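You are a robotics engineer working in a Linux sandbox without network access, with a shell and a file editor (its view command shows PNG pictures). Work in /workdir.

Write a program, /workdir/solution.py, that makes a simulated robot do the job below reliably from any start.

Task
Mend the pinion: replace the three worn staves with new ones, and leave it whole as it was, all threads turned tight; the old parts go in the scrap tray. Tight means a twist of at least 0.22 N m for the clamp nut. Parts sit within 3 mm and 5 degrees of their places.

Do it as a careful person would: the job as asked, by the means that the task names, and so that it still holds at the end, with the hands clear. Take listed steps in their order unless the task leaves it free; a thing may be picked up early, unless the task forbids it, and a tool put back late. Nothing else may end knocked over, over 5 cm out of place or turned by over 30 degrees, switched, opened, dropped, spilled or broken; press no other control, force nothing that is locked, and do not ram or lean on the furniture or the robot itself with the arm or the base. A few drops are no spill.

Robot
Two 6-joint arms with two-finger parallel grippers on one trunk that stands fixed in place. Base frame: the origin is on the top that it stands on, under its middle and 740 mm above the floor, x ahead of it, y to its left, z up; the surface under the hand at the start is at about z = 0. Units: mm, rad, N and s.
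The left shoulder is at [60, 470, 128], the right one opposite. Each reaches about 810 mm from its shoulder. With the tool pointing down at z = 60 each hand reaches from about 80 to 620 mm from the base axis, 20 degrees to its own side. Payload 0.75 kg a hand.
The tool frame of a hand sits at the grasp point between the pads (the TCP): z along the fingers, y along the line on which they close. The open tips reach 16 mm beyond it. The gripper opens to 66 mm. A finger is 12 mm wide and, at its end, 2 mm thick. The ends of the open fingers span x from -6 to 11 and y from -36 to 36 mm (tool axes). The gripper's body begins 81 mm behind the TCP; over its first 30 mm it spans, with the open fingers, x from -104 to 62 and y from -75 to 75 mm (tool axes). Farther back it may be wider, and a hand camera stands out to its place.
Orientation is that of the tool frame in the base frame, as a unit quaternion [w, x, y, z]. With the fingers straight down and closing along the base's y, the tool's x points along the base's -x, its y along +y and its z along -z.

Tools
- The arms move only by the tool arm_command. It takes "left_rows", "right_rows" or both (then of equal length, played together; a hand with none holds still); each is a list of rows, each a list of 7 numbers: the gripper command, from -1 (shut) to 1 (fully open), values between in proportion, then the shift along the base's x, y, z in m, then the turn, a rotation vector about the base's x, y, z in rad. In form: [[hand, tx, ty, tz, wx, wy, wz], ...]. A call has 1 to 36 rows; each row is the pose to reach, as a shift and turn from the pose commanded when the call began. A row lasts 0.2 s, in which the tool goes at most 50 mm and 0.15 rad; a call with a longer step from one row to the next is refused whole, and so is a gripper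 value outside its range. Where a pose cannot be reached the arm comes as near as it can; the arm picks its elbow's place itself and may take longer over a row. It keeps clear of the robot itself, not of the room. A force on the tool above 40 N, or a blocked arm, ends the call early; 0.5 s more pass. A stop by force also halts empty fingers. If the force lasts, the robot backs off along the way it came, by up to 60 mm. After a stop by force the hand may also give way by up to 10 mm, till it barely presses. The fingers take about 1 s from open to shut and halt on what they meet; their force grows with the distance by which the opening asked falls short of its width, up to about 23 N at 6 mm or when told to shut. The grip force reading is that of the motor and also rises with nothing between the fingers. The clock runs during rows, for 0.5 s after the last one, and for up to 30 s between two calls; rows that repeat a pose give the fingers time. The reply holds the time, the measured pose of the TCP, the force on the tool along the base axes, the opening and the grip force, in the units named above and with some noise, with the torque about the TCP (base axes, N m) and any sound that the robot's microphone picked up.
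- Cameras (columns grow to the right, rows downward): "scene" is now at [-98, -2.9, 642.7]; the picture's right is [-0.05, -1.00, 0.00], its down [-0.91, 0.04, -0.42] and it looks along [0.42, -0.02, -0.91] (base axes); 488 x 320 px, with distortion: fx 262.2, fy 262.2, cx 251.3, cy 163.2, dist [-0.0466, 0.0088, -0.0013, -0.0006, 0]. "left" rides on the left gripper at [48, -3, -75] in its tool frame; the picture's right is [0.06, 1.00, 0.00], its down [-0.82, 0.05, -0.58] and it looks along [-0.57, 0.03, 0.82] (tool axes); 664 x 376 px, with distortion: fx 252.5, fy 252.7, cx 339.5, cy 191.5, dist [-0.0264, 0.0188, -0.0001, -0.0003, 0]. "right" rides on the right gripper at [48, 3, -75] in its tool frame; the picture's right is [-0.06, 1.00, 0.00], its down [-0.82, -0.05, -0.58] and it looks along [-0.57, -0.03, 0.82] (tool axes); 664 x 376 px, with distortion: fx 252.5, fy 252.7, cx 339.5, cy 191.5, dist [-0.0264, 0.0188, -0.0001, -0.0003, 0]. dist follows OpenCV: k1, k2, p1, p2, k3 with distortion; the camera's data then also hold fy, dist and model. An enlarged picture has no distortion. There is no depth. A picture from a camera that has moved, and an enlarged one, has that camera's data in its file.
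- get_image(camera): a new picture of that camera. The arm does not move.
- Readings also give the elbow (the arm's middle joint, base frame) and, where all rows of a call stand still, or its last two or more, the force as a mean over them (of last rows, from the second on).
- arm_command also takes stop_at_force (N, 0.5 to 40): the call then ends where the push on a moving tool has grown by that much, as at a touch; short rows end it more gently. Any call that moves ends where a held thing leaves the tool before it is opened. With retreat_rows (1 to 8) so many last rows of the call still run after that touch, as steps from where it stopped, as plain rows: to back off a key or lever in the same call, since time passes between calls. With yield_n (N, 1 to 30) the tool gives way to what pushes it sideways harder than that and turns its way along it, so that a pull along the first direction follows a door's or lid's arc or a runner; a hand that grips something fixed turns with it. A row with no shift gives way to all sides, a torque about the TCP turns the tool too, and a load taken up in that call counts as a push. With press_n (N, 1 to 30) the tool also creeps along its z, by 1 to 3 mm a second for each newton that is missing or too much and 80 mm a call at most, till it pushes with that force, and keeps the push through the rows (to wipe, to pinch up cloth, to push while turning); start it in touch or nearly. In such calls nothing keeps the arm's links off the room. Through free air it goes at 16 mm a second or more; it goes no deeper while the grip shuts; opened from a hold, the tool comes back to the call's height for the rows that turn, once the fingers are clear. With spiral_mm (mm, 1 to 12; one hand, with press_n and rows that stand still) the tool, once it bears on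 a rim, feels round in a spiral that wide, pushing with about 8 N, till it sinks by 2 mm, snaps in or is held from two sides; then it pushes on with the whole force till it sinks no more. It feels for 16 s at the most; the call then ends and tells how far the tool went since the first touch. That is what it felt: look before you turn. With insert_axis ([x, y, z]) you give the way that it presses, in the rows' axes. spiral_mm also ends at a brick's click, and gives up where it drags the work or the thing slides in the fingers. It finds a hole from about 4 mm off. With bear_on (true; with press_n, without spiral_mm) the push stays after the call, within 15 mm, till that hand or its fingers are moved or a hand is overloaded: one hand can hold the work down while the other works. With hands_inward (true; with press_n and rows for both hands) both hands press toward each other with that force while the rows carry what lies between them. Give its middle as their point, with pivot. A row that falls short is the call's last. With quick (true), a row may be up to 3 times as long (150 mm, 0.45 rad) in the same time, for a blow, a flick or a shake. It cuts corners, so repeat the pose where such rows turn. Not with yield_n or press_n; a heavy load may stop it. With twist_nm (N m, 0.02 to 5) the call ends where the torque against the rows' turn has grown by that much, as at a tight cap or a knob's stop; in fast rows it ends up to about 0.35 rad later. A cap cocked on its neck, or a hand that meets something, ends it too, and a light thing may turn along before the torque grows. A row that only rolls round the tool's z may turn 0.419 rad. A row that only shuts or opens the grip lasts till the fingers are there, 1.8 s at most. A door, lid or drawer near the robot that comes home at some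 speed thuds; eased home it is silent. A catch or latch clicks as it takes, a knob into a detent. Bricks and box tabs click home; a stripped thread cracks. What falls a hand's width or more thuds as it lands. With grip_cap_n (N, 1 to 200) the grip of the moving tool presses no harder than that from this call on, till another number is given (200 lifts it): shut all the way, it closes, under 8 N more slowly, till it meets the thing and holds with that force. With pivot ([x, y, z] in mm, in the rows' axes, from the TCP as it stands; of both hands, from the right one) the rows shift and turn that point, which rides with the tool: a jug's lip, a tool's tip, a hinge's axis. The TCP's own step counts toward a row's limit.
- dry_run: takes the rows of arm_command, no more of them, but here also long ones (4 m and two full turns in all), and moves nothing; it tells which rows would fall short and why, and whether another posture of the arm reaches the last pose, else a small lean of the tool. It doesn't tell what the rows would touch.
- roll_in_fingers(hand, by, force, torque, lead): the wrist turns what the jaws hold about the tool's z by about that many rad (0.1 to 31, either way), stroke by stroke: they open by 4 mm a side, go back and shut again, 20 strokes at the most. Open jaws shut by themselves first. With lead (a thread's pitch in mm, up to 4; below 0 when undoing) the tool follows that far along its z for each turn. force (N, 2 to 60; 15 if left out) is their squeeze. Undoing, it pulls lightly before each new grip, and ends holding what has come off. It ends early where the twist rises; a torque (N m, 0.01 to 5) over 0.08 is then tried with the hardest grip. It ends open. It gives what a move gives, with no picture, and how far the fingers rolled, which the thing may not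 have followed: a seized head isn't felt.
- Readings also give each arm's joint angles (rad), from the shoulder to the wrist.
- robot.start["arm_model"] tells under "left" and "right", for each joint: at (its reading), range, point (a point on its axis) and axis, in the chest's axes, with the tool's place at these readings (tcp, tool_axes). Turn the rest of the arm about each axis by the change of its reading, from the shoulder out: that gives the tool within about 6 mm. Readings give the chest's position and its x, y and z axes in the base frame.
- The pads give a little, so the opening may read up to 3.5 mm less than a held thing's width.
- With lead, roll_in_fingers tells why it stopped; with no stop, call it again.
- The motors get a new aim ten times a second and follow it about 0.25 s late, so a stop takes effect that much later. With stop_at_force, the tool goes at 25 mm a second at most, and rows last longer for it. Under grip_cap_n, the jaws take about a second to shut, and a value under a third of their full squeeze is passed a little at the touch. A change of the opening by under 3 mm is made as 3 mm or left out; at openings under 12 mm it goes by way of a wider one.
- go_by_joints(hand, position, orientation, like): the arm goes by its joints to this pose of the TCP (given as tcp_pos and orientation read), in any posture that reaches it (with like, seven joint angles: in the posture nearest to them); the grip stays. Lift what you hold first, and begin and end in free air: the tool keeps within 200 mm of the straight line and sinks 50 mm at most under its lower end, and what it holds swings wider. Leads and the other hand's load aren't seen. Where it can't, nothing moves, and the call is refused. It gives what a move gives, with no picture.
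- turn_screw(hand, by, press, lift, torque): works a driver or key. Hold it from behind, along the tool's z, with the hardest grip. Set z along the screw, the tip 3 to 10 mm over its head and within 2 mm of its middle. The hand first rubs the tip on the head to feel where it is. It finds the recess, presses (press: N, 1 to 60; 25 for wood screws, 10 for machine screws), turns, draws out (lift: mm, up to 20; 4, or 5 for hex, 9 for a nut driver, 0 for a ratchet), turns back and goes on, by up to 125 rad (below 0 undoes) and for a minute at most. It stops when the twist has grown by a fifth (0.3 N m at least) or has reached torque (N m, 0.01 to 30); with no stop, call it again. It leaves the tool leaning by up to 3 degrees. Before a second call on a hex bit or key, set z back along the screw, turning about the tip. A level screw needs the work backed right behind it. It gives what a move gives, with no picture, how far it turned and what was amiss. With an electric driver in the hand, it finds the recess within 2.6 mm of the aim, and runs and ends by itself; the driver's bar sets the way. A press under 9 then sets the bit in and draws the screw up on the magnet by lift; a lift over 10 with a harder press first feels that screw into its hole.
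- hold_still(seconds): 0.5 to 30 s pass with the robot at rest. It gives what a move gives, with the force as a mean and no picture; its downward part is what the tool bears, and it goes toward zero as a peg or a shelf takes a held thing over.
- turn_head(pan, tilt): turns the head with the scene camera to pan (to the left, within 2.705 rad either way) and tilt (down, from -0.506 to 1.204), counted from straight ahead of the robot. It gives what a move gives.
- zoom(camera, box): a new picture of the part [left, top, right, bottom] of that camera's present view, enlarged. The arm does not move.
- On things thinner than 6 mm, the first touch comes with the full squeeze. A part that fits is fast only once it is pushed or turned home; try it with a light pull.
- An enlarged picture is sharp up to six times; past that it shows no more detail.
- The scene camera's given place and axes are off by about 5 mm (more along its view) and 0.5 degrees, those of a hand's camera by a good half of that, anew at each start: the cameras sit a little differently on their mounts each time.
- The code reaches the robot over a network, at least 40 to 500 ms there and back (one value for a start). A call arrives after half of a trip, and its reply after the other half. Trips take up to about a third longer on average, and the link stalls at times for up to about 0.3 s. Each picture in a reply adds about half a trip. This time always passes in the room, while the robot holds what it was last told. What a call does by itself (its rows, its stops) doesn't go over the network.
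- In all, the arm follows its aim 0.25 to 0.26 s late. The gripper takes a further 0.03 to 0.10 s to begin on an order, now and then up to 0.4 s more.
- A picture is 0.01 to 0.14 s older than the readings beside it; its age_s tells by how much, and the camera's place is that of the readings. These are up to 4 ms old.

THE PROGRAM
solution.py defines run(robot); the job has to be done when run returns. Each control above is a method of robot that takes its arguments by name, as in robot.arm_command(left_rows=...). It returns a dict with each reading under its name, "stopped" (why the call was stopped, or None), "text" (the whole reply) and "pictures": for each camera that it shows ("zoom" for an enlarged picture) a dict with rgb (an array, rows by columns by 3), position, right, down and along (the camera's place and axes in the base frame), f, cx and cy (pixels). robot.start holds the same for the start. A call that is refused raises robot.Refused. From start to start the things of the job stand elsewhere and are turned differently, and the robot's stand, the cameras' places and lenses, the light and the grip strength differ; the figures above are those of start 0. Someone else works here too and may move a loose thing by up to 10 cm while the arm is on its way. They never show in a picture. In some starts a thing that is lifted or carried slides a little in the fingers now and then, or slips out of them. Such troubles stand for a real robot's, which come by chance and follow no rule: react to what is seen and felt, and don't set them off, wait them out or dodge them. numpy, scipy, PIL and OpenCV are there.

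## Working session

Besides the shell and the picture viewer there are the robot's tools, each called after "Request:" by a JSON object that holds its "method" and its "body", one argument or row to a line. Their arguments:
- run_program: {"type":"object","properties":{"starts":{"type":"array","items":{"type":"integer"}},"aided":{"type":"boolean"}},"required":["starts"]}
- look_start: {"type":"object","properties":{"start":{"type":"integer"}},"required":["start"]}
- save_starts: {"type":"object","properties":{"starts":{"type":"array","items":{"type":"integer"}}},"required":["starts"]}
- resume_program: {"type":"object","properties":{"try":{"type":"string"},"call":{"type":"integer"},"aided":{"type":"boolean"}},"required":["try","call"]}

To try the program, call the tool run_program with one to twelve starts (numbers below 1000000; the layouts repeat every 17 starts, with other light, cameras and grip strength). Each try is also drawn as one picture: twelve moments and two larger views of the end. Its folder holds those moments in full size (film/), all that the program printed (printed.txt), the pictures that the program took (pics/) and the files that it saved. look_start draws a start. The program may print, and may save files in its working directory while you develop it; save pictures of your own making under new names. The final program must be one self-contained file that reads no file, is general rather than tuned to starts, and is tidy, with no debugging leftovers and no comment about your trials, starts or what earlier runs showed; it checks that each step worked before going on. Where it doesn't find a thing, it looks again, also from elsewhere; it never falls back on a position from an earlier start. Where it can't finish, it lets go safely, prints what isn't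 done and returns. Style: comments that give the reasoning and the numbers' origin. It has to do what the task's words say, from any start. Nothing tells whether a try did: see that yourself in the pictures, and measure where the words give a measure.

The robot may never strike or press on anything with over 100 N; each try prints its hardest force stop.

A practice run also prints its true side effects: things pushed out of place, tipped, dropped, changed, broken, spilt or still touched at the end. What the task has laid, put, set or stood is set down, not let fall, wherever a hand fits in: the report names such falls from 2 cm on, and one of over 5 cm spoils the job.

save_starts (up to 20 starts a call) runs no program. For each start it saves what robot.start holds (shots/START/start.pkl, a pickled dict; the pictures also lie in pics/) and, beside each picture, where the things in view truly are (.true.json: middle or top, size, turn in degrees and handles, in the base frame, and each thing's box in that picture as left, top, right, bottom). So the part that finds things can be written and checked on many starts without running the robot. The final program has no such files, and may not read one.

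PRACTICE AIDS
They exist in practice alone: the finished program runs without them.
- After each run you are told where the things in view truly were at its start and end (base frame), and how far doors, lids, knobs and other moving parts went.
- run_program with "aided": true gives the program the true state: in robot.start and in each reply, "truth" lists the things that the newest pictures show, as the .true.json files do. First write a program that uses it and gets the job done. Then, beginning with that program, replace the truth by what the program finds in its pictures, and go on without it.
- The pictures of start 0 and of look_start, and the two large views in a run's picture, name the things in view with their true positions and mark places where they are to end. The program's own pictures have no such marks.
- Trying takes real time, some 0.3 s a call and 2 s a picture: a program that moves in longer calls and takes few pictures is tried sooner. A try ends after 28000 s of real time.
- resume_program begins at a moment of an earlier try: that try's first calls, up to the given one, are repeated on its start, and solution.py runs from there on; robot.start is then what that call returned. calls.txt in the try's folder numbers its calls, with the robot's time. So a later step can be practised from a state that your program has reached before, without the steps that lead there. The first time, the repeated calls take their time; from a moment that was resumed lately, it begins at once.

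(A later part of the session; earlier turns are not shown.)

View /workdir/runs/042_start50/film.png

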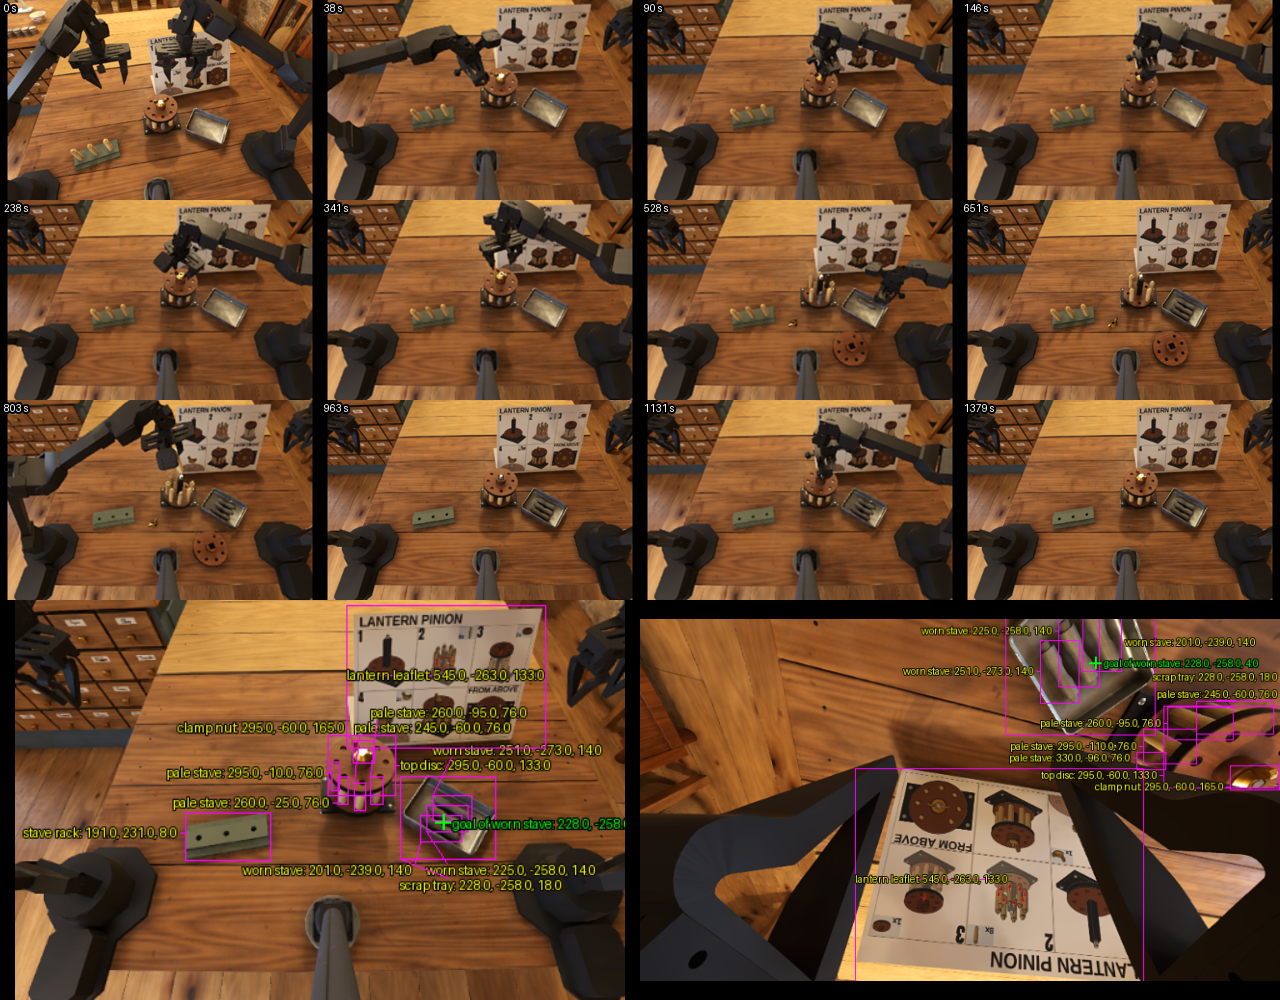

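```bash
cd /workdir && cp -r dev/src dev/src_042 && cat dev/src/00_head.py dev/src/10_view.py
```

```text
"""Mend the lantern pinion: nut off, top disc off, three worn staves out, three new ones in, disc and nut back.

Units are mm and rad, in the base frame. The arms read their pose some degrees wrong and stick in their joints, so
each arm is first calibrated against the top disc's holes, and each fit is made from a close look with a hand camera.
"""
import copy
from collections import namedtuple
from contextlib import suppress

import cv2
import numpy as np
from scipy import ndimage
from scipy.optimize import least_squares
from scipy.spatial import ConvexHull
from scipy.spatial.transform import Rotation

X, Y, Z = np.eye(3)
DOWN = np.diag([-1.0, 1.0, -1.0])       # the tool's axes with the fingers straight down


class Trouble(Exception):
    """A step that could not be made to work; its text says why."""


class Mishap(Trouble):
    """One try at a step went wrong; the step may be tried again."""


def unit(v):
    v = np.asarray(v, float)
    return v / np.maximum(np.linalg.norm(v, axis=-1, keepdims=True), 1e-12)


def turn(rotvec):
    return Rotation.from_rotvec(rotvec).as_matrix()


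def rotvec(matrix):
    return Rotation.from_matrix(matrix).as_rotvec()


def heading(angle):
    return np.array([np.cos(angle), np.sin(angle), 0.0])


def bearing(v):
    return np.arctan2(v[1], v[0])


def wrap(angle, period=2 * np.pi):
    return (angle + period / 2) % period - period / 2


def at_height(point, z):
    return np.array([point[0], point[1], z], float)


def gap(a, b):
    """Distance between two points, seen from above."""
    return np.hypot(a[0] - b[0], a[1] - b[1])


def ring(centre, radius, count=24):
    return np.array([centre + radius * heading(2 * np.pi * i / count) for i in range(count)])


def box(xs, ys, zs):
    return np.array([(x, y, z) for x in xs for y in ys for z in zs], float)


def hand_axes(side, lean=0.0):
    """Tool axes with the camera's side (tool x) toward the bearing `side`, the wrist leaning that way by `lean`."""
    return turn(Z * (side + np.pi)) @ turn(-Y * lean) @ DOWN


def with_point_at(place, rot, point):
    """The tool's pose with axes `rot` that brings `point` (tool frame) to `place`."""
    return place - rot @ point, rot


def way_out(rot):
    """The steepest way up along the fingers' faces, for a hand with these axes."""
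    return unit(Z - rot[2, 1] * rot[:, 1])


def yaw_of(rot):
    return bearing(rot[:, 0])


def tilt_of(axis):
    return np.arccos(np.clip(axis[2], -1, 1))


def upright(axis):
    """The least rotation that turns `axis` into the vertical."""
    cross = np.cross(unit(axis), Z)
    return turn(unit(cross) * np.arctan2(np.linalg.norm(cross), unit(axis)[2]))


# ---------------------------------------------------------------------------------------------------------------
# Pictures, and fitting outlines to them

RED = np.array([1.0, 0.0, 0.0])         # wood against iron, holes and fingers differs most in red
GREY = np.array([-1.0, 0.5, 0.5])       # steel against wood; a shadow, which dims all colours alike, gives none
ANY = np.zeros(3)                       # for edges whose colours depend on the light or on what lies behind
ORIGIN, LEVEL = np.zeros(3), np.eye(3)
SEEN = 0.5                              # the share of an outline that must show: 0.7 or more does, by chance under 0.4


class View:
    """A picture with its camera's place `eye` and axes `rot` (columns: right, down, along)."""

    def __init__(self, picture):
        self.rgb = picture['rgb'].astype(np.float32)
        self.soft = cv2.GaussianBlur(self.rgb, (0, 0), 0.8) + 8    # the 8 keeps grain in the dark from counting
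        self.grain = np.median(np.abs(np.diff(self.soft, axis=1)), (0, 1))      # from one pixel to the next
        self.eye = np.array(picture['position'], float)
        self.rot = Rotation.from_matrix(np.array([picture[k] for k in ('right', 'down', 'along')]).T).as_matrix()
        self.focal = np.array([picture['f'], picture.get('fy', picture['f'])], float)
        self.centre = np.array([picture['cx'], picture['cy']], float)
        self.dist = np.array(picture.get('dist', np.zeros(5)), float)
        self.clear = np.ones(self.rgb.shape[:2], np.float32)       # 0 where something known is in the way
        self.clear[:3] = self.clear[-3:] = self.clear[:, :3] = self.clear[:, -3:] = 0

    def placed(self, eye, rot):
        view = copy.copy(self)
        view.eye, view.rot = eye, rot
        return view

    def pixels(self, points):
        p = (np.asarray(points, float) - self.eye) @ self.rot
        depth = np.maximum(p[..., 2], 1e-3)
        x, y = p[..., 0] / depth, p[..., 1] / depth
        k1, k2, p1, p2, k3 = self.dist
        r = np.minimum(x * x + y * y, 4.0)      # the lens formula only holds within the picture
        g = 1 + k1 * r + k2 * r * r + k3 * r ** 3
        bent = [x * g + 2 * p1 * x * y + p2 * (r + 2 * x * x), y * g + p1 * (r + 2 * y * y) + 2 * p2 * x * y]
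        return np.stack(bent, -1) * self.focal + self.centre

    def ray(self, pixel):
        lens = np.array([[self.focal[0], 0, self.centre[0]], [0, self.focal[1], self.centre[1]], [0, 0, 1]])
        x, y = cv2.undistortPoints(np.array([[pixel]], float), lens, self.dist)[0, 0]
        return unit(self.rot @ [x, y, 1.0])

    def on_level(self, pixel, z):
        ray = self.ray(pixel)
        return self.eye + ray * (z - self.eye[2]) / ray[2]

    def scale(self, point):
        """Pixels to the mm at that point."""
        return self.focal[0] / ((point - self.eye) @ self.rot[:, 2])

    def box(self, point, zoom):
        """The part of this picture to ask for, to have it enlarged about a point."""
        size = np.array(self.rgb.shape[1::-1])
        half = np.round(size / zoom / 2)
        middle = np.clip(np.round(self.pixels(point)), half, size - half)
        return [int(v) for v in (*(middle - half), *(middle + half))]

    def hide(self, points, margin=2.0):
        """Mark the convex body with these corners, grown by `margin` pixels, as in the way."""
        if np.all((points - self.eye) @ self.rot[:, 2] > 0):
            hull = cv2.convexHull(np.clip(self.pixels(points), -2e4, 2e4).astype(np.int32))
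            cv2.fillConvexPoly(self.clear, hull, 0)
            cv2.polylines(self.clear, [hull], True, 0, int(2 * margin))

    def colours(self, points):
        """The colours at those of the points that are in sight."""
        uv = self.pixels(points)
        return sample(self.soft, uv)[sample(self.clear, uv) > 0.5]


def sample(image, uv):
    """Bilinear look-up at the pixels uv[..., (column, row)]."""
    rows, columns = image.shape[:2]
    u, v = np.clip(uv[..., 0], 0, columns - 1.001), np.clip(uv[..., 1], 0, rows - 1.001)
    i, j = v.astype(int), u.astype(int)
    a, b = v - i, u - j
    if image.ndim == 3:
        a, b = a[..., None], b[..., None]
    return (1 - a) * ((1 - b) * image[i, j] + b * image[i, j + 1]) + \
        a * ((1 - b) * image[i + 1, j] + b * image[i + 1, j + 1])


# An outline is an array with a row for each edge point: its place, the edge's direction, the direction across the
# edge, and the colour that fades in that direction (zero where any change of colour is to count).

def outline(points, along, across, colour):
    points = np.asarray(points, float)
    parts = [np.broadcast_to(part, points.shape) for part in (points, along, across, colour)]
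    return np.stack(parts, 1)


def line_edge(a, b, across, colour, count):
    a, b = np.array(a, float), np.array(b, float)
    return outline(a + (b - a) * ((np.arange(count) + 0.5) / count)[:, None], unit(b - a), across, colour)


def arc_edge(centre, radius, colour, count, middle=0.0, span=2 * np.pi):
    """A level arc about the bearing `middle`; the colour fades outward."""
    angle = middle + span * ((np.arange(count) + 0.5) / count - 0.5)
    out = np.stack([np.cos(angle), np.sin(angle), 0 * angle], 1)
    return outline(np.array(centre, float) + radius * out, np.cross(Z, out), out, colour)


def side_edges(foot, radius, low, high, eye, colour, count):
    """The two lines that bound an upright cylinder as seen from `eye`."""
    toward, spread = bearing(eye - foot), np.arccos(min(radius / max(gap(eye, foot), 1e-6), 1.0))
    outs = heading(toward + spread), heading(toward - spread)
    return np.vstack([line_edge(at_height(foot + radius * o, low), at_height(foot + radius * o, high), o, colour, count)
                      for o in outs])


def behind_posts(points, eye, posts):
    """Which points are hidden from `eye` by upright cylinders (foot, radius, low, high)."""
    hidden = np.zeros(len(points), bool)
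    ray = eye - points
    flat = np.maximum(np.sum(ray[:, :2] ** 2, 1), 1e-9)
    for foot, radius, low, high in posts:
        nearest = np.sum((foot - points)[:, :2] * ray[:, :2], 1) / flat
        miss = np.sum((points + nearest[:, None] * ray - foot)[:, :2] ** 2, 1)
        half = np.sqrt(np.maximum(radius ** 2 - miss, 0) / flat)
        first, last = np.maximum(nearest - half, 0), np.minimum(nearest + half, 1)
        heights = points[:, 2:] + ray[:, 2:] * np.stack([first, last], 1)
        hidden |= (last > first) & (heights.max(1) > low) & (heights.min(1) < high)
    return hidden


class Solid:
    """A convex body given by its corners, with an edge point for every 1.5 mm."""

    def __init__(self, corners):
        hull = ConvexHull(corners)
        self.planes, edges, faces = np.unique(hull.equations.round(6), axis=0), [], []
        for i, neighbours in enumerate(hull.neighbors):
            for j in neighbours[neighbours > i]:
                a, b = hull.points[np.intersect1d(hull.simplices[i], hull.simplices[j])]
                normals = hull.equations[[i, j], :3]
                if normals[0] @ normals[1] < 0.999:
                    edges.append(line_edge(a, b, normals.sum(0), ANY, int(np.ceil(np.linalg.norm(b - a) / 1.5))))
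                    faces += [normals] * len(edges[-1])
        self.edges, self.faces = np.vstack(edges), np.array(faces)

    def shown(self, eye):
        """Its silhouette and those creases that face the eye."""
        facing = np.sum(self.faces * (eye - self.edges[:, :1]), 2) > 0
        sharp = np.sum(self.faces[:, 0] * self.faces[:, 1], 1) < 0.85
        return self.edges[facing.any(1) & (sharp | ~facing.all(1))]

    def hides(self, points, eye):
        height = points @ self.planes[:, :3].T + self.planes[:, 3] + 0.2      # 0.2 spares its own edges
        rate = (eye - points) @ self.planes[:, :3].T + 1e-9
        crossing = -height / rate
        return np.where(rate < 0, crossing, 0).max(1).clip(0) < np.where(rate > 0, crossing, 1).min(1)


def in_picture(view, edges):
    """The pixels of an outline, and the unit steps across it."""
    uv = view.pixels(edges[:, 0])
    along = view.pixels(edges[:, 0] + 0.05 * edges[:, 1]) - uv
    across = unit(np.stack([along[:, 1], -along[:, 0]], 1))
    facing = np.sum((view.pixels(edges[:, 0] + 0.05 * edges[:, 2]) - uv) * across, 1)
    return uv, across * np.where(facing < 0, -1, 1)[:, None]


def contrast(inner, outer, level, colour):
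    """How much the colour changes from inner to outer, as a share of `level`."""
    change = (inner - outer) / level
    return np.where(np.any(colour != 0, -1), np.sum(change * colour, -1), np.sqrt(np.mean(change ** 2, -1)))


def nearest_edges(view, uv, across, colour, reach):
    """For each point, how far across the outline the picture's edge lies, and whether it stands out from the grain."""
    steps = np.arange(-reach - 1.5, reach + 1.6, 0.5)
    strip = sample(view.soft, uv[:, None] + steps[:, None] * across[:, None])
    level = strip.mean(1)
    slope = contrast(strip[:, :-2], strip[:, 2:], level[:, None], colour[:, None])
    steps = steps[1:-1]
    k = np.argmax((slope * np.exp(-0.5 * (steps / reach) ** 2))[:, 1:-1], 1) + 1
    before, peak, after = (slope[np.arange(len(k)), k + i] for i in (-1, 0, 1))
    between = np.clip(0.5 * (before - after) / np.minimum(before - 2 * peak + after, -1e-9), -1, 1)
    least = np.maximum(0.02, 2.5 * contrast(view.grain, 0, level, ANY))
    return steps[k] + 0.5 * between, (np.abs(between) < 1) & (peak > least)


class Fit:
    """The pose (`pos`, `rot`) of a thing, fitted so that its outline lies on the edges in one view or several.

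    shape(eye) gives the outline in the thing's own frame as seen from `eye`, and which of its points are hidden.
    `doubt` is how far the first guess may be off (three shifts, three turns), and `reach` how far edges are sought.
    Afterwards `share` is the part of the outline in sight that found its edge, and `count` the number of its points.
    """

    def __init__(self, views, shape, pos, rot, doubt, reach):
        doubt = np.array(doubt, float)
        self.pos, self.rot = pos, rot
        # Pixels within which an edge counts as met: the outlines are only true to some 0.3 mm, and the places of
        # several views to 1 mm.
        scale = views[0].scale(self.pos)
        near = max(0.9, scale * (0.3 if len(views) == 1 else 1.3))
        for stage in (1.0, 0.6, 0.35, 0.2, 0.0, 0.0):
            width = max(2 * near, stage * reach * scale)
            rows, offsets, found = map(np.concatenate, zip(*(self.measure(view, shape, width) for view in views)))
            rows = rows * doubt
            away = np.r_[self.pos - pos, rotvec(self.rot @ rot.T)] / doubt
            step = np.zeros(6)
            for narrow in (2, 3, 4, 6):     # ever less weight for edges that belong to something else
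                # Edges are good to 0.15 px, but neighbours err alike, so each is counted as 0.5 px.
                weights = found / (1 + ((offsets - rows @ step) * narrow / width) ** 2) ** 2 / 0.5 ** 2
                normal = (rows.T * weights) @ rows + np.eye(6)
                step = np.linalg.solve(normal, (rows.T * weights) @ offsets - away)
            self.pos, self.rot = self.pos + (step * doubt)[:3], turn((step * doubt)[3:]) @ self.rot
        self.count = int(np.sum(found & (np.abs(offsets - rows @ step) < near)))
        self.share = self.count / max(len(found), 1)

    def measure(self, view, shape, reach):
        edges = posed(view, shape, self.pos, self.rot)
        edges = edges[sample(view.clear, view.pixels(edges[:, 0])) > 0.5]
        uv, across = in_picture(view, edges)
        offsets, found = nearest_edges(view, uv, across, edges[:, 3], reach)
        by_shift = np.stack([np.sum((view.pixels(edges[:, 0] + 0.01 * a) - uv) * across, 1) / 0.01
                             for a in (X, Y, Z)], 1)
        rows = np.hstack([by_shift, np.cross(edges[:, 0] - self.pos, by_shift)])
        return rows, offsets, found


def posed(view, shape, pos, rot):
    """The unhidden part of a shape's outline, in the view's frame."""
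    edges, hidden = shape(rot.T @ (view.eye - pos))
    edges = edges[~hidden].copy()
    edges[:, :3] = edges[:, :3] @ rot.T
    edges[:, 0] += pos
    return edges


def about(shape, point):
    """The same shape, told about another of its points."""
    def moved(eye):
        edges, hidden = shape(eye + point)
        return edges - [point, ORIGIN, ORIGIN, ORIGIN], hidden
    return moved


def edge_maps(view, colour, slack):
    """For 16 directions, how well an edge across which `colour` fades that way shows within `slack` pixels."""
    logs = np.log(view.soft)
    by_u, by_v = (cv2.Sobel(logs, -1, *order, scale=-1 / 4) for order in ((1, 0), (0, 1)))
    if colour.any():
        by_u, by_v = by_u @ colour.astype(np.float32), by_v @ colour.astype(np.float32)
    slopes = [np.float32(np.cos(a)) * by_u + np.float32(np.sin(a)) * by_v for a in np.arange(16) * np.pi / 8]
    if not colour.any():
        slopes = [np.sqrt(np.mean(slope ** 2, 2)) for slope in slopes[:8]] * 2
    spot = cv2.getStructuringElement(cv2.MORPH_ELLIPSE, (2 * int(slack) + 1,) * 2)
    # Capped, so that a few very sharp edges can't outvote many faint ones.
    maps = [np.clip(slopes[i] - 1.5 * np.abs(slopes[i - 4]), 0, 0.12) * view.clear for i in range(16)]
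    return np.array([cv2.GaussianBlur(cv2.dilate(m, spot), (0, 0), slack / 2) for m in maps])


def locate(view, shape, pos, rot, doubt, reach, angles=(0.0,), axis=Z, across=(X, Y)):
    """The best Fit of a shape that lies up to `reach` mm `across` from `pos`, turned about `axis` by one of `angles`."""
    step = max(1.5, reach / 16)
    steps = np.arange(-int(reach / step), int(reach / step) + 1) * step
    shifts = steps[:, None, None] * across[0] + steps[:, None] * across[1]
    maps, scores = {}, []
    for angle in angles:
        edges = posed(view, shape, pos, turn(angle * axis) @ rot)
        edges = edges[::1 + len(edges) // 150]
        way = np.round(bearing(in_picture(view, edges)[1].T) * 8 / np.pi).astype(int) % 16
        uv = np.clip(view.pixels(edges[:, 0] + shifts[:, :, None]) + 0.5, 0, np.array(view.clear.shape[::-1]) - 1)
        uv, score = uv.astype(int), 0
        for colour in set(map(tuple, edges[:, 3])):
            if colour not in maps:
                maps[colour] = edge_maps(view, np.array(colour), max(1.0, 0.7 * step * view.scale(pos)))
            own = np.all(edges[:, 3] == colour, 1)
            score = score + maps[colour][way[own], uv[:, :, own, 1], uv[:, :, own, 0]].sum(2) / len(edges)
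        scores.append(score)
    scores = np.array(scores)
    peaks = sorted(map(tuple, np.argwhere(scores == ndimage.maximum_filter(scores, 3))), key=lambda p: -scores[p])
    return max((Fit([view], shape, pos + shifts[i, j], turn(angles[k] * axis) @ rot, doubt, 1.5 * step)
                for k, i, j in peaks[:6]), key=lambda fit: fit.count)


class Plan:
    """A view redrawn as a map of the level `z` around `middle`, `half` mm each way, `step` mm to the cell."""

    def __init__(self, view, middle, half, z, step=2.0):
        self.step = step
        x, y = (middle[i] + np.arange(-half[i], half[i] + step / 2, step) for i in (0, 1))
        self.points = np.stack(np.broadcast_arrays(x[:, None], y, float(z)), -1)
        uv = view.pixels(self.points)
        self.known = sample(view.clear, uv) > 0.5
        self.logs = np.log(sample(view.soft, uv)).astype(np.float32)

    def unlike_wood(self):
        """0 for the bench, rising to 1 for what is grey or green. Red over green doesn't change in a shadow."""
        redness = self.logs[..., 0] - self.logs[..., 1]
        wood = np.percentile(redness[self.known], 65)       # most of any view is bench, and that is the reddest
        return np.clip((wood - redness - 0.05) / 0.25, 0, 1)

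    def brass(self):
        """Up to 1 for what has more green over blue than all around it, as brass has by 0.4."""
        yellow = cv2.GaussianBlur(self.logs[..., 1] - self.logs[..., 2], (0, 0), 3 / self.step)
        return np.clip((yellow - ndimage.median_filter(yellow, int(75 / self.step))) / 0.35, 0, 1)

    def pale_strips(self):
        """Up to 1 for what is under 40 mm across and less red than all around it, as a stave is by 0.13 or more."""
        pale = cv2.GaussianBlur(self.logs[..., 1] - self.logs[..., 0], (0, 0), 2 / self.step)
        return np.clip((pale - ndimage.grey_opening(pale, int(40 / self.step)) - 0.04) / 0.12, 0, 1)

    def dark_spots(self):
        """Up to 1 for what is under 22 mm across and darker than all around it."""
        red = self.logs[..., 0]
        return np.clip((ndimage.grey_closing(red, int(22 / self.step)) - red) / 0.3, 0, 1)

    def leave_out(self, points, margin=0.0):
        """Count as unknown what lies among these points, or within `margin` of them, as seen from above."""
        sides = ConvexHull(points[:, :2]).equations
        self.known &= np.max(self.points[..., :2] @ sides[:, :2].T + sides[:, 2], 2) > margin

    def match(self, feature, stamp, size, angles, count=1):
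        """The best places for a stamp, as (score, place, angle).

        stamp(x, y) is above 0 on the thing and below 0 around it; the score is the feature's mean on it less 1.5
        times that around it, so that a corner of something larger scores low. Unknown cells count a little against.
        """
        cells = np.arange(-int(size / self.step), int(size / self.step) + 1) * self.step
        known = self.known.astype(np.float32)
        scores = []
        for angle in angles:
            c, s = np.cos(angle), np.sin(angle)
            pattern = stamp(c * cells[:, None] + s * cells, c * cells - s * cells[:, None])
            means = []
            for part, unknown in ((pattern > 0, 0.0), (pattern < 0, 0.6)):
                kernel = (part / part.sum()).astype(np.float32)
                total, share = (cv2.filter2D(image, -1, kernel, borderType=cv2.BORDER_CONSTANT)
                                for image in (feature.astype(np.float32) * known, known))
                means.append((total + 0.1 * unknown) / (share + 0.1))
            scores.append(means[0] - 1.5 * means[1])
        best, which = np.max(scores, 0), np.argmax(scores, 0)
        peaks = np.argwhere(best == ndimage.maximum_filter(best, int(size / self.step)))
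        peaks = sorted(map(tuple, peaks), key=lambda cell: -best[cell])[:count]
        return [(best[cell], self.points[cell], angles[which[cell]]) for cell in peaks]


def block(length, width, border):
    """The stamp of an oblong thing."""
    def stamp(x, y):
        outside = np.maximum(np.abs(x) - length / 2, np.abs(y) - width / 2)
        return (outside < 0) * 1.0 - ((outside > 2) & (outside < border))
    return stamp
```

```bash
cd /workdir && cat dev/src/20_parts.py dev/src/25_room.py dev/src/40_bench.py
```

```text
# ---------------------------------------------------------------------------------------------------------------
# The parts. Sizes were measured in enlarged pictures; heights named _Z are above the bench.

RING = 50.0                             # the eight staves stand on this radius
STAVE_L, STAVE_R, TENON_L, TENON_R = 96.0, 10.0, 10.0, 6.0
SEAT_Z, FOOT_Z, DISC_Z = 38.0, 28.0, 114.0          # the lower disc's face; a stave's lower tip; the top disc's underside
DISC_R, DISC_THICK, HOLE_R = 68.5, 15.0, 6.5        # a disc's wooden face, within its iron band
HUB_R, HUB_TOP, SQUARE = 20.0, 38.0, 22.6           # the top disc's hub, from the disc's underside, and its hole
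NUT_Z, STUD_Z = 152.0, 164.0            # the nut's base when it is home; the tip of the thread
PITCH = 1.75
RACK, RACK_BAR = (180.0, 80.0), (180.0, 44.0)       # its foot, and the bar on that which has the holes
RACK_TOP_Z, RACK_PITCH = 16.0, 60.0
TRAY, TRAY_RIM_Z, TRAY_FLOOR_Z = (170.0, 130.0), 35.0, 4.0


def hole_place(k):
    return RING * heading(k * np.pi / 4)


def disc_shape(eye):
    """The top disc about the middle of its underside: its rim and its holes."""
    face = DISC_THICK * Z
    edges = np.vstack([arc_edge(face, DISC_R, RED, 120)] +
                      [arc_edge(face + hole_place(k), HOLE_R, -RED, 20) for k in range(8)])
    return edges, behind_posts(edges[:, 0], eye, [(ORIGIN, HUB_R + 1, 0, HUB_TOP + 12)])


def bare_disc_shape(eye):
    """The same without the nut, when the square hole in its hub shows as well."""
    edges, hidden = disc_shape(eye)
    sides = [line_edge(HUB_TOP * Z + SQUARE / 2 * (out - along), HUB_TOP * Z + SQUARE / 2 * (out + along), out, -RED, 14)
             for out, along in ((X, Y), (-X, Y), (Y, X), (-Y, X))]
    return np.vstack([edges] + sides), np.r_[hidden, np.zeros(4 * 14, bool)]


def blind_holes(view, pos, rot):
    """One of the four holes that face the square's sides doesn't show on the disc's face, which tells its way round.

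    Gives the numbers of those that may be that one: more than one if the fingers are in the way.
    """
    change = {}
    for k in (0, 2, 4, 6):
        inner, outer = (view.colours(pos + ring(hole_place(k) + DISC_THICK * Z, r) @ rot.T)
                        for r in (HOLE_R - 1.5, HOLE_R + 2))
        if len(inner) == len(outer) == 24:
            change[k] = np.mean(contrast(inner, outer, (inner + outer) / 2, ANY))
    return [k for k in change if change[k] < 0.4 * max(change.values())] or [k for k in (0, 2, 4, 6) if k not in change]


def holes_stamp(x, y):
    angle = wrap(np.arctan2(y, x), np.pi / 4)
    away = np.hypot(np.hypot(x, y) * np.cos(angle) - RING, np.hypot(x, y) * np.sin(angle))
    return (away < HOLE_R - 1) * 1.0 - ((away > HOLE_R + 3) & (away < 16))


WING = [(8.3, 11.7), (17.2, 24.8), (23.5, 24.8), (26.8, 21.5), (26.8, 12.3), (16.4, 3), (8.3, 3)]   # radius, height
NUT = [Solid([r * heading(a) + z * Z for r, z in ((18, 0), (18, 3), (9.9, 12)) for a in np.arange(24) * np.pi / 12]),
       *(Solid([(s * r, y, z) for r, z in WING for y in (-2.3, 2.3)]) for s in (-1, 1))]


def nut_shape(eye):
    """The wing nut about the middle of its base, wings along x."""
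    edges = np.vstack([solid.shown(eye) for solid in NUT] + [arc_edge(z * Z, 5.8, ANY, 30) for z in (0, 12)])
    return edges, np.any([solid.hides(edges[:, 0], eye) for solid in NUT], 0)


def nut_stamp(x, y):
    return (np.hypot(x, y) < 15) * 1.0 - (np.abs(np.hypot(x, y) - 40) < 10)


def is_brass(view, pos, rot):
    """Whether a nut with this pose shows as brass, with 0.4 more green over blue than wood. The bare hub doesn't."""
    own, around = (np.log(colours[:, 1] / colours[:, 2])
                   for colours in (view.colours(pos + ring(5 * Z, 13) @ rot.T), view.soft[view.clear > 0.5]))
    return len(own) > 0 and np.median(own) > np.median(around) + 0.2


def oblong_edges(size, z, colour, corner=0.0):
    """The sides of a level oblong, but for that much at each corner; the colour fades outward."""
    return np.vstack([line_edge(z * Z + out * a / 2 - along * (b / 2 - corner),
                                z * Z + out * a / 2 + along * (b / 2 - corner), out, colour, 30)
                      for out, along, (a, b) in ((X, Y, size), (-X, Y, size), (Y, X, size[::-1]), (-Y, X, size[::-1]))])


def tray_shape(eye):
    """The straight parts of the tray's rim, about the middle of its underside."""
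    edges = oblong_edges(TRAY, TRAY_RIM_Z, GREY, 15)
    return edges, np.zeros(len(edges), bool)


LEAFLET = np.array([(-96, 210, 0), (-96, -210, 0), (52, -210, 265), (52, 210, 265)], float)     # its face's corners


def leaflet_shape(eye):
    """The face of the leaflet, which stands like a tent, about the middle of its foot."""
    edges = np.vstack([line_edge(LEAFLET[i - 1], LEAFLET[i], out, GREY, 35) for i, out in enumerate((Y, -X, -Y, Z))])
    return edges, np.zeros(len(edges), bool)


def stave_posts(foot):
    return [(foot, STAVE_R, foot[2] + TENON_L, foot[2] + STAVE_L - TENON_L), (foot, TENON_R, foot[2], foot[2] + STAVE_L)]


def stave_edges(foot, eye):
    """An upright stave's outline, without the middle of its sides, which wear has narrowed on the old ones."""
    low, high, toward = foot[2] + TENON_L, foot[2] + STAVE_L - TENON_L, bearing(eye - foot)
    # Seen from its end the sides shrink to nothing, and the tenon's chamfer hides the tenon's foot.
    slant = np.clip(4 * (gap(eye, foot) - STAVE_R) / np.linalg.norm(eye - at_height(foot, high)), 0, 1)
    return np.vstack([side_edges(foot, STAVE_R, low, low + 20, eye, ANY, round(8 * slant)),
                      side_edges(foot, STAVE_R, high - 20, high, eye, ANY, round(10 * slant)),
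                      side_edges(foot, TENON_R, high, high + 7, eye, ANY, round(4 * slant)),
                      arc_edge(at_height(foot, low + 0.3), STAVE_R - 0.1, ANY, round(14 * slant), toward, 2.8),
                      arc_edge(at_height(foot, high), STAVE_R - 0.4, ANY, 14, toward, 2.8),
                      arc_edge(at_height(foot, high - 0.3), STAVE_R - 0.2, ANY, 14, toward + np.pi, 2.8),
                      arc_edge(at_height(foot, high + (0 if slant else 7.5)), TENON_R, ANY, 10, toward, 2.8),
                      arc_edge(at_height(foot, high + 7.5), TENON_R, ANY, round(10 - 10 * slant), toward + np.pi, 2.8),
                      arc_edge(at_height(foot, high + TENON_L), 4.0, ANY, 16)])


def in_shadow_of(posts, edges, eye):
    """Which edge points the posts hide; they are taken a little thin so as to spare their own edges."""
    return behind_posts(edges[:, 0], eye, [(foot, r - 0.6, low + 0.3, high - 0.3) for foot, r, low, high in posts])


def stave_shape(eye):
    """One stave about its lower tip."""
    edges = stave_edges(ORIGIN, eye)
    return edges, in_shadow_of(stave_posts(ORIGIN), edges, eye)


def middle_shape(eye):
    """One stave about its middle."""
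    return about(stave_shape, STAVE_L / 2 * Z)(eye)


# ---------------------------------------------------------------------------------------------------------------
# The hand's shape, and the room it needs

WIDEST = 66.0                           # the fingers' full opening
PAD_X, TIP_Z = 3.5, 16.0                # the pads' middle lies beside the roll axis; the tips lie beyond the TCP
PADS = np.array([PAD_X, 0.0, TIP_Z / 2])            # the middle of the part of the pads that does the holding


def finger_outline(width):
    """The fingertips' edges in the tool frame, as measured in the hand cameras' pictures."""
    edges = []
    for s in (-1, 1):
        y = s * width / 2
        edges += [line_edge([7, y, TIP_Z], [1, y, TIP_Z], s * Y, RED, 10),
                  line_edge([-1.6, y, 13], [-7.8, y, -24], s * Y, RED, 16),
                  line_edge([9.4, y + s * 2.9, 13], [13.8, y + s * 20.8, -16], -s * Y - Z, RED, 16)]
    edges = np.vstack(edges)
    return edges, np.zeros(len(edges), bool)


def finger_bodies(width):
    """The fingers as convex bodies in the tool frame, as measured with the other hand's camera."""
    finger = np.vstack([box((-1.5, 9), (0, 2), [TIP_Z]), box((-16, 20), (0, 21), [-24]),
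                        box((-27, 29), (6, 26), [-54]), box((-20, 22), (8, 26), [-78])])
    return [finger * [1, s, 1] + [0, s * width / 2, 0] for s in (-1, 1)]


# The gripper's housing with the camera, the fingers' rail, and the wrist.
HAND = [box((-104, 70), (-24, 24), (-74, -130)), box((-40, 40), (-75, 75), (-72, -112)),
        box((-40, 40), (-40, 40), (-112, -240))]


def post_points(posts):
    """Points on the surface of upright cylinders (foot, radius, low, high)."""
    return np.vstack([ring(at_height(foot, z), radius, 10 + int(radius / 3))
                      for foot, radius, low, high in posts for z in np.arange(high, low, -max(8, radius / 2))])


# Points on each thing, in its own frame. The leaflet's place is only found to 10 mm, so it is taken that much larger.
BODIES = {'pinion': post_points([(ORIGIN, DISC_R + 5, 0, DISC_Z + DISC_THICK), (ORIGIN, 28, NUT_Z, NUT_Z + 25)]),
          'nut': post_points([(ORIGIN, 28, 0, 25)]),
          'disc': post_points([(ORIGIN, DISC_R + 3, 0, DISC_THICK), (ORIGIN, HUB_R, DISC_THICK, HUB_TOP)]),
          'tray': oblong_edges(TRAY, TRAY_RIM_Z, ANY)[:, 0],
          'rack': np.vstack([oblong_edges(RACK, RACK_TOP_Z, ANY)[:, 0],
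                             post_points([(k * RACK_PITCH * X, STAVE_R, RACK_TOP_Z, 105) for k in (-1, 0, 1)])]),
          'leaflet': np.vstack([box([x - 10], range(-220, 221, 22), [z])
                                for x, _, z in np.linspace(LEAFLET[1], LEAFLET[2], 13)] + [box([106], (-220, 220), [0])])}


class Room:
    """Tells how far the hand, with its fingers at each of these openings, stays from the points and the bench."""

    def __init__(self, points, *openings):
        bodies = HAND + [finger for opening in openings for finger in finger_bodies(opening)]
        self.planes, self.points = [ConvexHull(body).equations for body in bodies], points

    def at(self, pos, rot):
        local = (self.points - pos) @ rot
        housing = pos[2] + np.min(np.vstack(HAND) @ rot[2]) - 5         # the bench is only known to 5 mm
        return min(housing, *((local @ planes[:, :3].T + planes[:, 3]).max(1).min() for planes in self.planes))


# ---------------------------------------------------------------------------------------------------------------
# The bench as a whole: what stands where, and which arm is out

CLEAR_Z = 215.0                         # the TCP's height at which the fingers pass over the pinion,
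LOADED_Z, CARRY_Z = 228.0, 275.0        # and those at which nut or disc and a stave do, even if they have slid
SLANT = 0.7                             # with the hand slanting more than this its housing would meet the bench
HEAD_POSES = [(0.0, 1.05), (0.4, 0.95), (-0.4, 0.95), (0.0, 0.7)]       # pan and tilt; the first takes in the bench


class Bench:
    """Finds the pinion, and calibrates both arms on it. `centre` and `axes` are the pose of the pinion's foot."""

    def __init__(self, robot):
        self.robot = robot
        self.arms = [Arm(robot, side) for side in ('left', 'right')]
        self.out = None         # the arm that is at work; the other is parked
        self.head = self.first = None       # the head's pose, and the picture of the bench as it was at first
        self.things = {}        # by name, points on each thing where it was last seen or put
        # The head's mast, with a margin, and the arms' bases.
        self.fixed = [(ORIGIN, 42, 60, 450), (ORIGIN, 60, 0, 120)] + [(arm.shoulder, 80, 0, 200) for arm in self.arms]

    def note(self, name, pos, rot=LEVEL):
        self.things[name] = pos + BODIES[name] @ rot.T

    def obstacles(self, *without):
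        """Points on all that a hand must keep clear of, but for the things named."""
        return np.vstack([post_points(self.fixed)] + [self.things[name] for name in self.things if name not in without])

    def nearest(self, place):
        return min(self.arms, key=lambda arm: gap(arm.shoulder, place))

    @staticmethod
    def parked(arm):
        """High and to the arm's own side, where it hides nothing from the scene camera."""
        pos = np.array([290.0, np.sign(arm.shoulder[1]) * 400, 320.0])
        return pos, hand_axes(bearing(arm.shoulder - pos))

    def use(self, arm):
        """Make room for this arm, or with None park both."""
        if self.out not in (None, arm):
            self.out.travel(*self.parked(self.out), CARRY_Z if self.out.held else CLEAR_Z)
        self.out = arm
        return arm

    def overviews(self):
        """Pictures of the bench with the arms out of the way, from one pose of the head after another."""
        for pose in HEAD_POSES:
            self.use(None)
            if pose != self.head:
                self.robot.turn_head(pan=pose[0], tilt=pose[1])
                self.head = pose
            view = View(self.robot.get_image(camera='scene')['pictures']['scene'])
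            self.first = self.first or view
            # The leaflet is only of interest as something not to touch. By chance up to 0.6 of its outline is met.
            fit = locate(view, leaflet_shape, 550 * X, LEVEL, [15, 15, 3, 0.01, 0.01, 0.1], 400, np.arange(-6, 7) * 0.09)
            if fit.share > 0.7:
                self.note('leaflet', fit.pos, fit.rot)
            yield view

    def survey(self):
        self.use(None)
        for arm in self.arms:
            pos, rot = self.parked(arm)
            arm.jump(pos, rot)
            # Dark things behind the fingers can spoil their outline, so another background is tried if need be.
            for side in (0.0, 1.0, -1.0):
                arm.swing((pos, turn(side * Z) @ rot))
                if arm.find_fingers():
                    break
            else:
                raise Trouble(f'the {arm.side} camera does not see its fingers')
        self.find_pinion()
        self.find_oblong('rack')
        self.find_oblong('tray')
        for arm in sorted(self.arms, key=lambda arm: -gap(arm.shoulder, self.centre)):
            self.calibrate(self.use(arm))

    def find_pinion(self):
        """The ring of dark holes in the top disc is like nothing else on the bench."""
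        for view in self.overviews():
            plan = Plan(view, (280, 0), (260, 400), DISC_Z + DISC_THICK)
            for _, place, angle in plan.match(plan.dark_spots(), holes_stamp, 68, np.radians(np.arange(0, 45, 5)), 2):
                close = View(self.robot.zoom(camera='scene', box=view.box(place, 3))['pictures']['zoom'])
                fit = locate(close, disc_shape, at_height(place, DISC_Z), LEVEL, [5, 5, 5, 0.01, 0.01, 0.1], 20,
                             angle + np.array([-0.1, 0, 0.1]))
                if fit.share > SEEN:
                    self.centre = at_height(close.on_level(close.pixels(fit.pos), DISC_Z), 0)
                    self.axes = turn(wrap(yaw_of(fit.rot), np.pi / 4) * Z)
                    self.note('pinion', self.centre)
                    return
        raise Trouble('the pinion was not found')

    def calibrate(self, arm):
        """Look at the top disc from several sides and leans; four such views tell the arm's errors apart."""
        disc, home, sightings = self.centre + DISC_Z * Z, bearing(arm.shoulder - self.centre), []
        for side, lean, z in ((0, 0, 235), (1.2, 0, 215), (-1.2, 0, 215), (0, 0.4, 210), (0.6, 0.2, 225), (-0.6, 0.2, 225)):
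            pos = at_height(disc + heading(home + side) * (35 + 120 * lean), z)
            arm.travel(*arm.within_reach(pos, hand_axes(home + side, lean), disc), CLEAR_Z)
            view = arm.look()
            # Before the first sighting the hand may be 6 degrees and 30 mm from where it is read.
            fit = locate(view, disc_shape, disc, self.axes, [10, 10, 10, 0.1, 0.1, 0.1], 15 if sightings else 35,
                         np.array([-0.1, 0, 0.1]))
            if fit.share > SEEN:
                sightings.append((arm.joints, view.rot.T @ (fit.pos - view.eye), view.rot.T @ fit.rot))
                if arm.calibrate(sightings, disc, self.axes) < 1.5 and len(sightings) >= 4:
                    return
        raise Trouble(f'the {arm.side} arm could not be calibrated')

    def plan(self, view, z):
        """A plan of the bench at the level z, with the robot and the pinion left out."""
        plan = Plan(view, (300, 0), (380, 480), z, 3.0)
        for place, radius in [(self.centre, 95), (ORIGIN, 70)] + [(arm.shoulder, 100) for arm in self.arms]:
            plan.leave_out(ring(place, radius))
        return plan

    def changes(self, plan):
        """From 0 to 1, how much each cell of a plan has changed since the job began."""
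        uv = self.first.pixels(plan.points)
        change = np.abs(np.log(sample(self.first.soft, uv)) - plan.logs).max(2)
        return np.clip((change - 0.1) / 0.15, 0, 1) * sample(self.first.clear, uv)      # grain stays under 0.1

    def find_oblong(self, name):
        """The rough place and yaw of the rack or the tray, told by the size of its patch on the wood."""
        size, z = {'rack': (RACK, 10), 'tray': (TRAY, 28)}[name]
        for view in self.overviews():
            plan = self.plan(view, z)
            score, place, yaw = plan.match(plan.unlike_wood(), block(*size, 22), 135, np.radians(np.arange(0, 180, 5)))[0]
            if score > 0.42:
                self.note(name, at_height(place, 0), turn(yaw * Z))
                return at_height(place, 0), yaw
        raise Trouble(f'the {name} was not found')

    def likely_places(self, name, last, feature, stamp, size, z):
        """Where a loose thing may be: where it was last, then where the stamp matches feature(plan) best."""
        yield last
        tried = []
        for view in self.overviews():
            for other in self.things.keys() - {name}:
                view.hide(self.things[other], 1)
            plan = Plan(view, (300, 0), (380, 480), z, 3.0)
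            found = plan.match(np.minimum(feature(plan), self.changes(plan) + 0.3), stamp, size,
                               np.radians(np.arange(0, 180, 7.5)), 6)
            for score, place, _ in sorted(found, key=lambda match: gap(match[1], last) / 1000 - match[0])[:2]:
                if score > 0.16 and all(gap(place, other) > 20 for other in tried):
                    tried.append(place)
                    yield at_height(place, 0)

    def nooks(self):
        """Places from which to search what the overviews can't tell: close round the pinion, the rack and the tray."""
        return [*ring(self.centre, 115, 5), *(at_height(self.things[name].mean(0), 0) for name in ('rack', 'tray'))]

    def free_spots(self, arm, radius, taken=()):
        """Bare places within the arm's reach for a thing of that radius, the roomiest and nearest to the pinion first."""
        plan = self.plan(next(self.overviews()), 0)
        for points in [ring(self.centre, 100), *self.things.values(), *taken]:
            plan.leave_out(points, 5)
        things = np.maximum(plan.unlike_wood(), self.changes(plan)) > 0.35
        bare = plan.known & ~ndimage.binary_opening(things, np.ones((3, 3)))        # seams and grain are thin
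        room = ndimage.distance_transform_edt(np.pad(bare, 1))[1:-1, 1:-1] * plan.step - radius
        places, room = plan.points[::4, ::4].reshape(-1, 3), room[::4, ::4].ravel()
        worth = np.minimum(room, 50) - 0.1 * np.linalg.norm(places - self.centre, axis=1)
        # Only the bench between the arms' bases is known to be level with them.
        return [places[i] for i in np.argsort(-worth)
                if room[i] > 10 and places[i, 0] > 10 and abs(places[i, 1]) < 420 and gap(places[i], ORIGIN) > 170 and
                200 < gap(places[i], arm.shoulder) < 530 and gap(places[i], self.nearest(places[i]).shoulder) > 200]

    def set_down(self, arm, spots):
        """Stand what the hand holds on one of the spots, feeling for the bench, and let go; gives its place."""
        righting = rotvec(upright(DOWN @ arm.held[1][:, 2]))
        left = max(np.linalg.norm(righting) - SLANT, 0)     # a nut that was taken from its side rights itself
        rot = turn(righting - left * unit(righting)) @ DOWN
        grip = arm.best_of([(0.03 * rank + abs(skew), with_point_at(
            spot + 20 * np.sin(left) * Z, turn((self.facing(arm, spot) + skew + np.pi) * Z) @ rot, arm.held[0]))
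            for rank, spot in enumerate(spots[:150]) for skew in np.arange(-6, 6) * np.pi / 6],
            Room(self.obstacles(), WIDEST), 20)
        if not grip:
            raise Trouble('there is no free place on the bench')
        pos, rot = grip
        self.use(arm).travel(pos + 30 * Z, rot, max(LOADED_Z, pos[2] + STUD_Z + 30))
        arm.place(pos + 30 * Z, rot, tries=1)
        arm.lower(pos + 15 * Z, rot)
        if not arm.touch(35):
            raise Mishap('the bench was not felt')
        arm.fingers(WIDEST)
        arm.lift(40)
        return at_height(arm.left_at, 0)

    def let_go(self):
        """Set down whatever is still held, and take the hands clear."""
        for arm in self.arms:
            if arm.held:
                self.set_down(arm, self.free_spots(arm, DISC_R))
        self.use(None)

    @staticmethod
    def facing(arm, place):
        """The best side for the camera: toward the shoulder spares the wrist's ends, toward the mast the hand's back."""
        home = bearing(arm.shoulder - place)
        return home + np.clip(wrap(bearing(-place) - home) / 2, -0.7, 0.7)

    def vantages(self, arm, place, side, distance, lean=0.0):
        """Poses for seeing a place from that far, from this side first, with room for the hand and a free sight."""
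        room = Room(self.obstacles(), WIDEST)
        for skew in (0, 1.1, -1.1, 2.1, -2.1, np.pi):
            rot = hand_axes(side + skew, lean)      # the fingers leave the view clear some 18 degrees off their line
            pose = arm.leaning(place - rot @ (arm.eye * [1, 0, 1] + distance * np.array([-0.32, 0, 1])), rot, place)
            if pose and room.at(*pose) > 8 and (gap(place, self.centre) < DISC_R or not behind_posts(
                    place[None], pose[0] + pose[1] @ arm.eye, [(self.centre, DISC_R, 0, DISC_Z + DISC_THICK)])):
                yield pose

    def in_sight(self, arm, place):
        return any(self.vantages(arm, place, self.facing(arm, place), 285))

    def look_down(self, arm, place, side, distance, zoom=1.0, height=CLEAR_Z):
        """A view of a place from about that side and distance; where that is crowded, a more enlarged one from afar."""
        if not arm.held:
            arm.opening = WIDEST        # so the fingers hide least
        for farther in (1.0, 1.5, 2.2):
            for pose in self.vantages(arm, place, side, farther * distance):
                self.use(arm).travel(*pose, height)
                return arm.look(place, zoom * farther)
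        raise Mishap(f'the {arm.side} hand finds no way to look at {np.round(place)}')

    def look_round(self, place):
        """Slanting views of a place from one side after another; by the pinion, from outside it first."""
        arm = self.use(self.nearest(place))
        arm.opening = WIDEST
        first = bearing(place - self.centre) if gap(place, self.centre) < 110 else self.facing(arm, place)
        for pose in self.vantages(arm, place, first, 260, 0.3):
            arm.travel(*pose, CLEAR_Z)
            yield arm.look()
```

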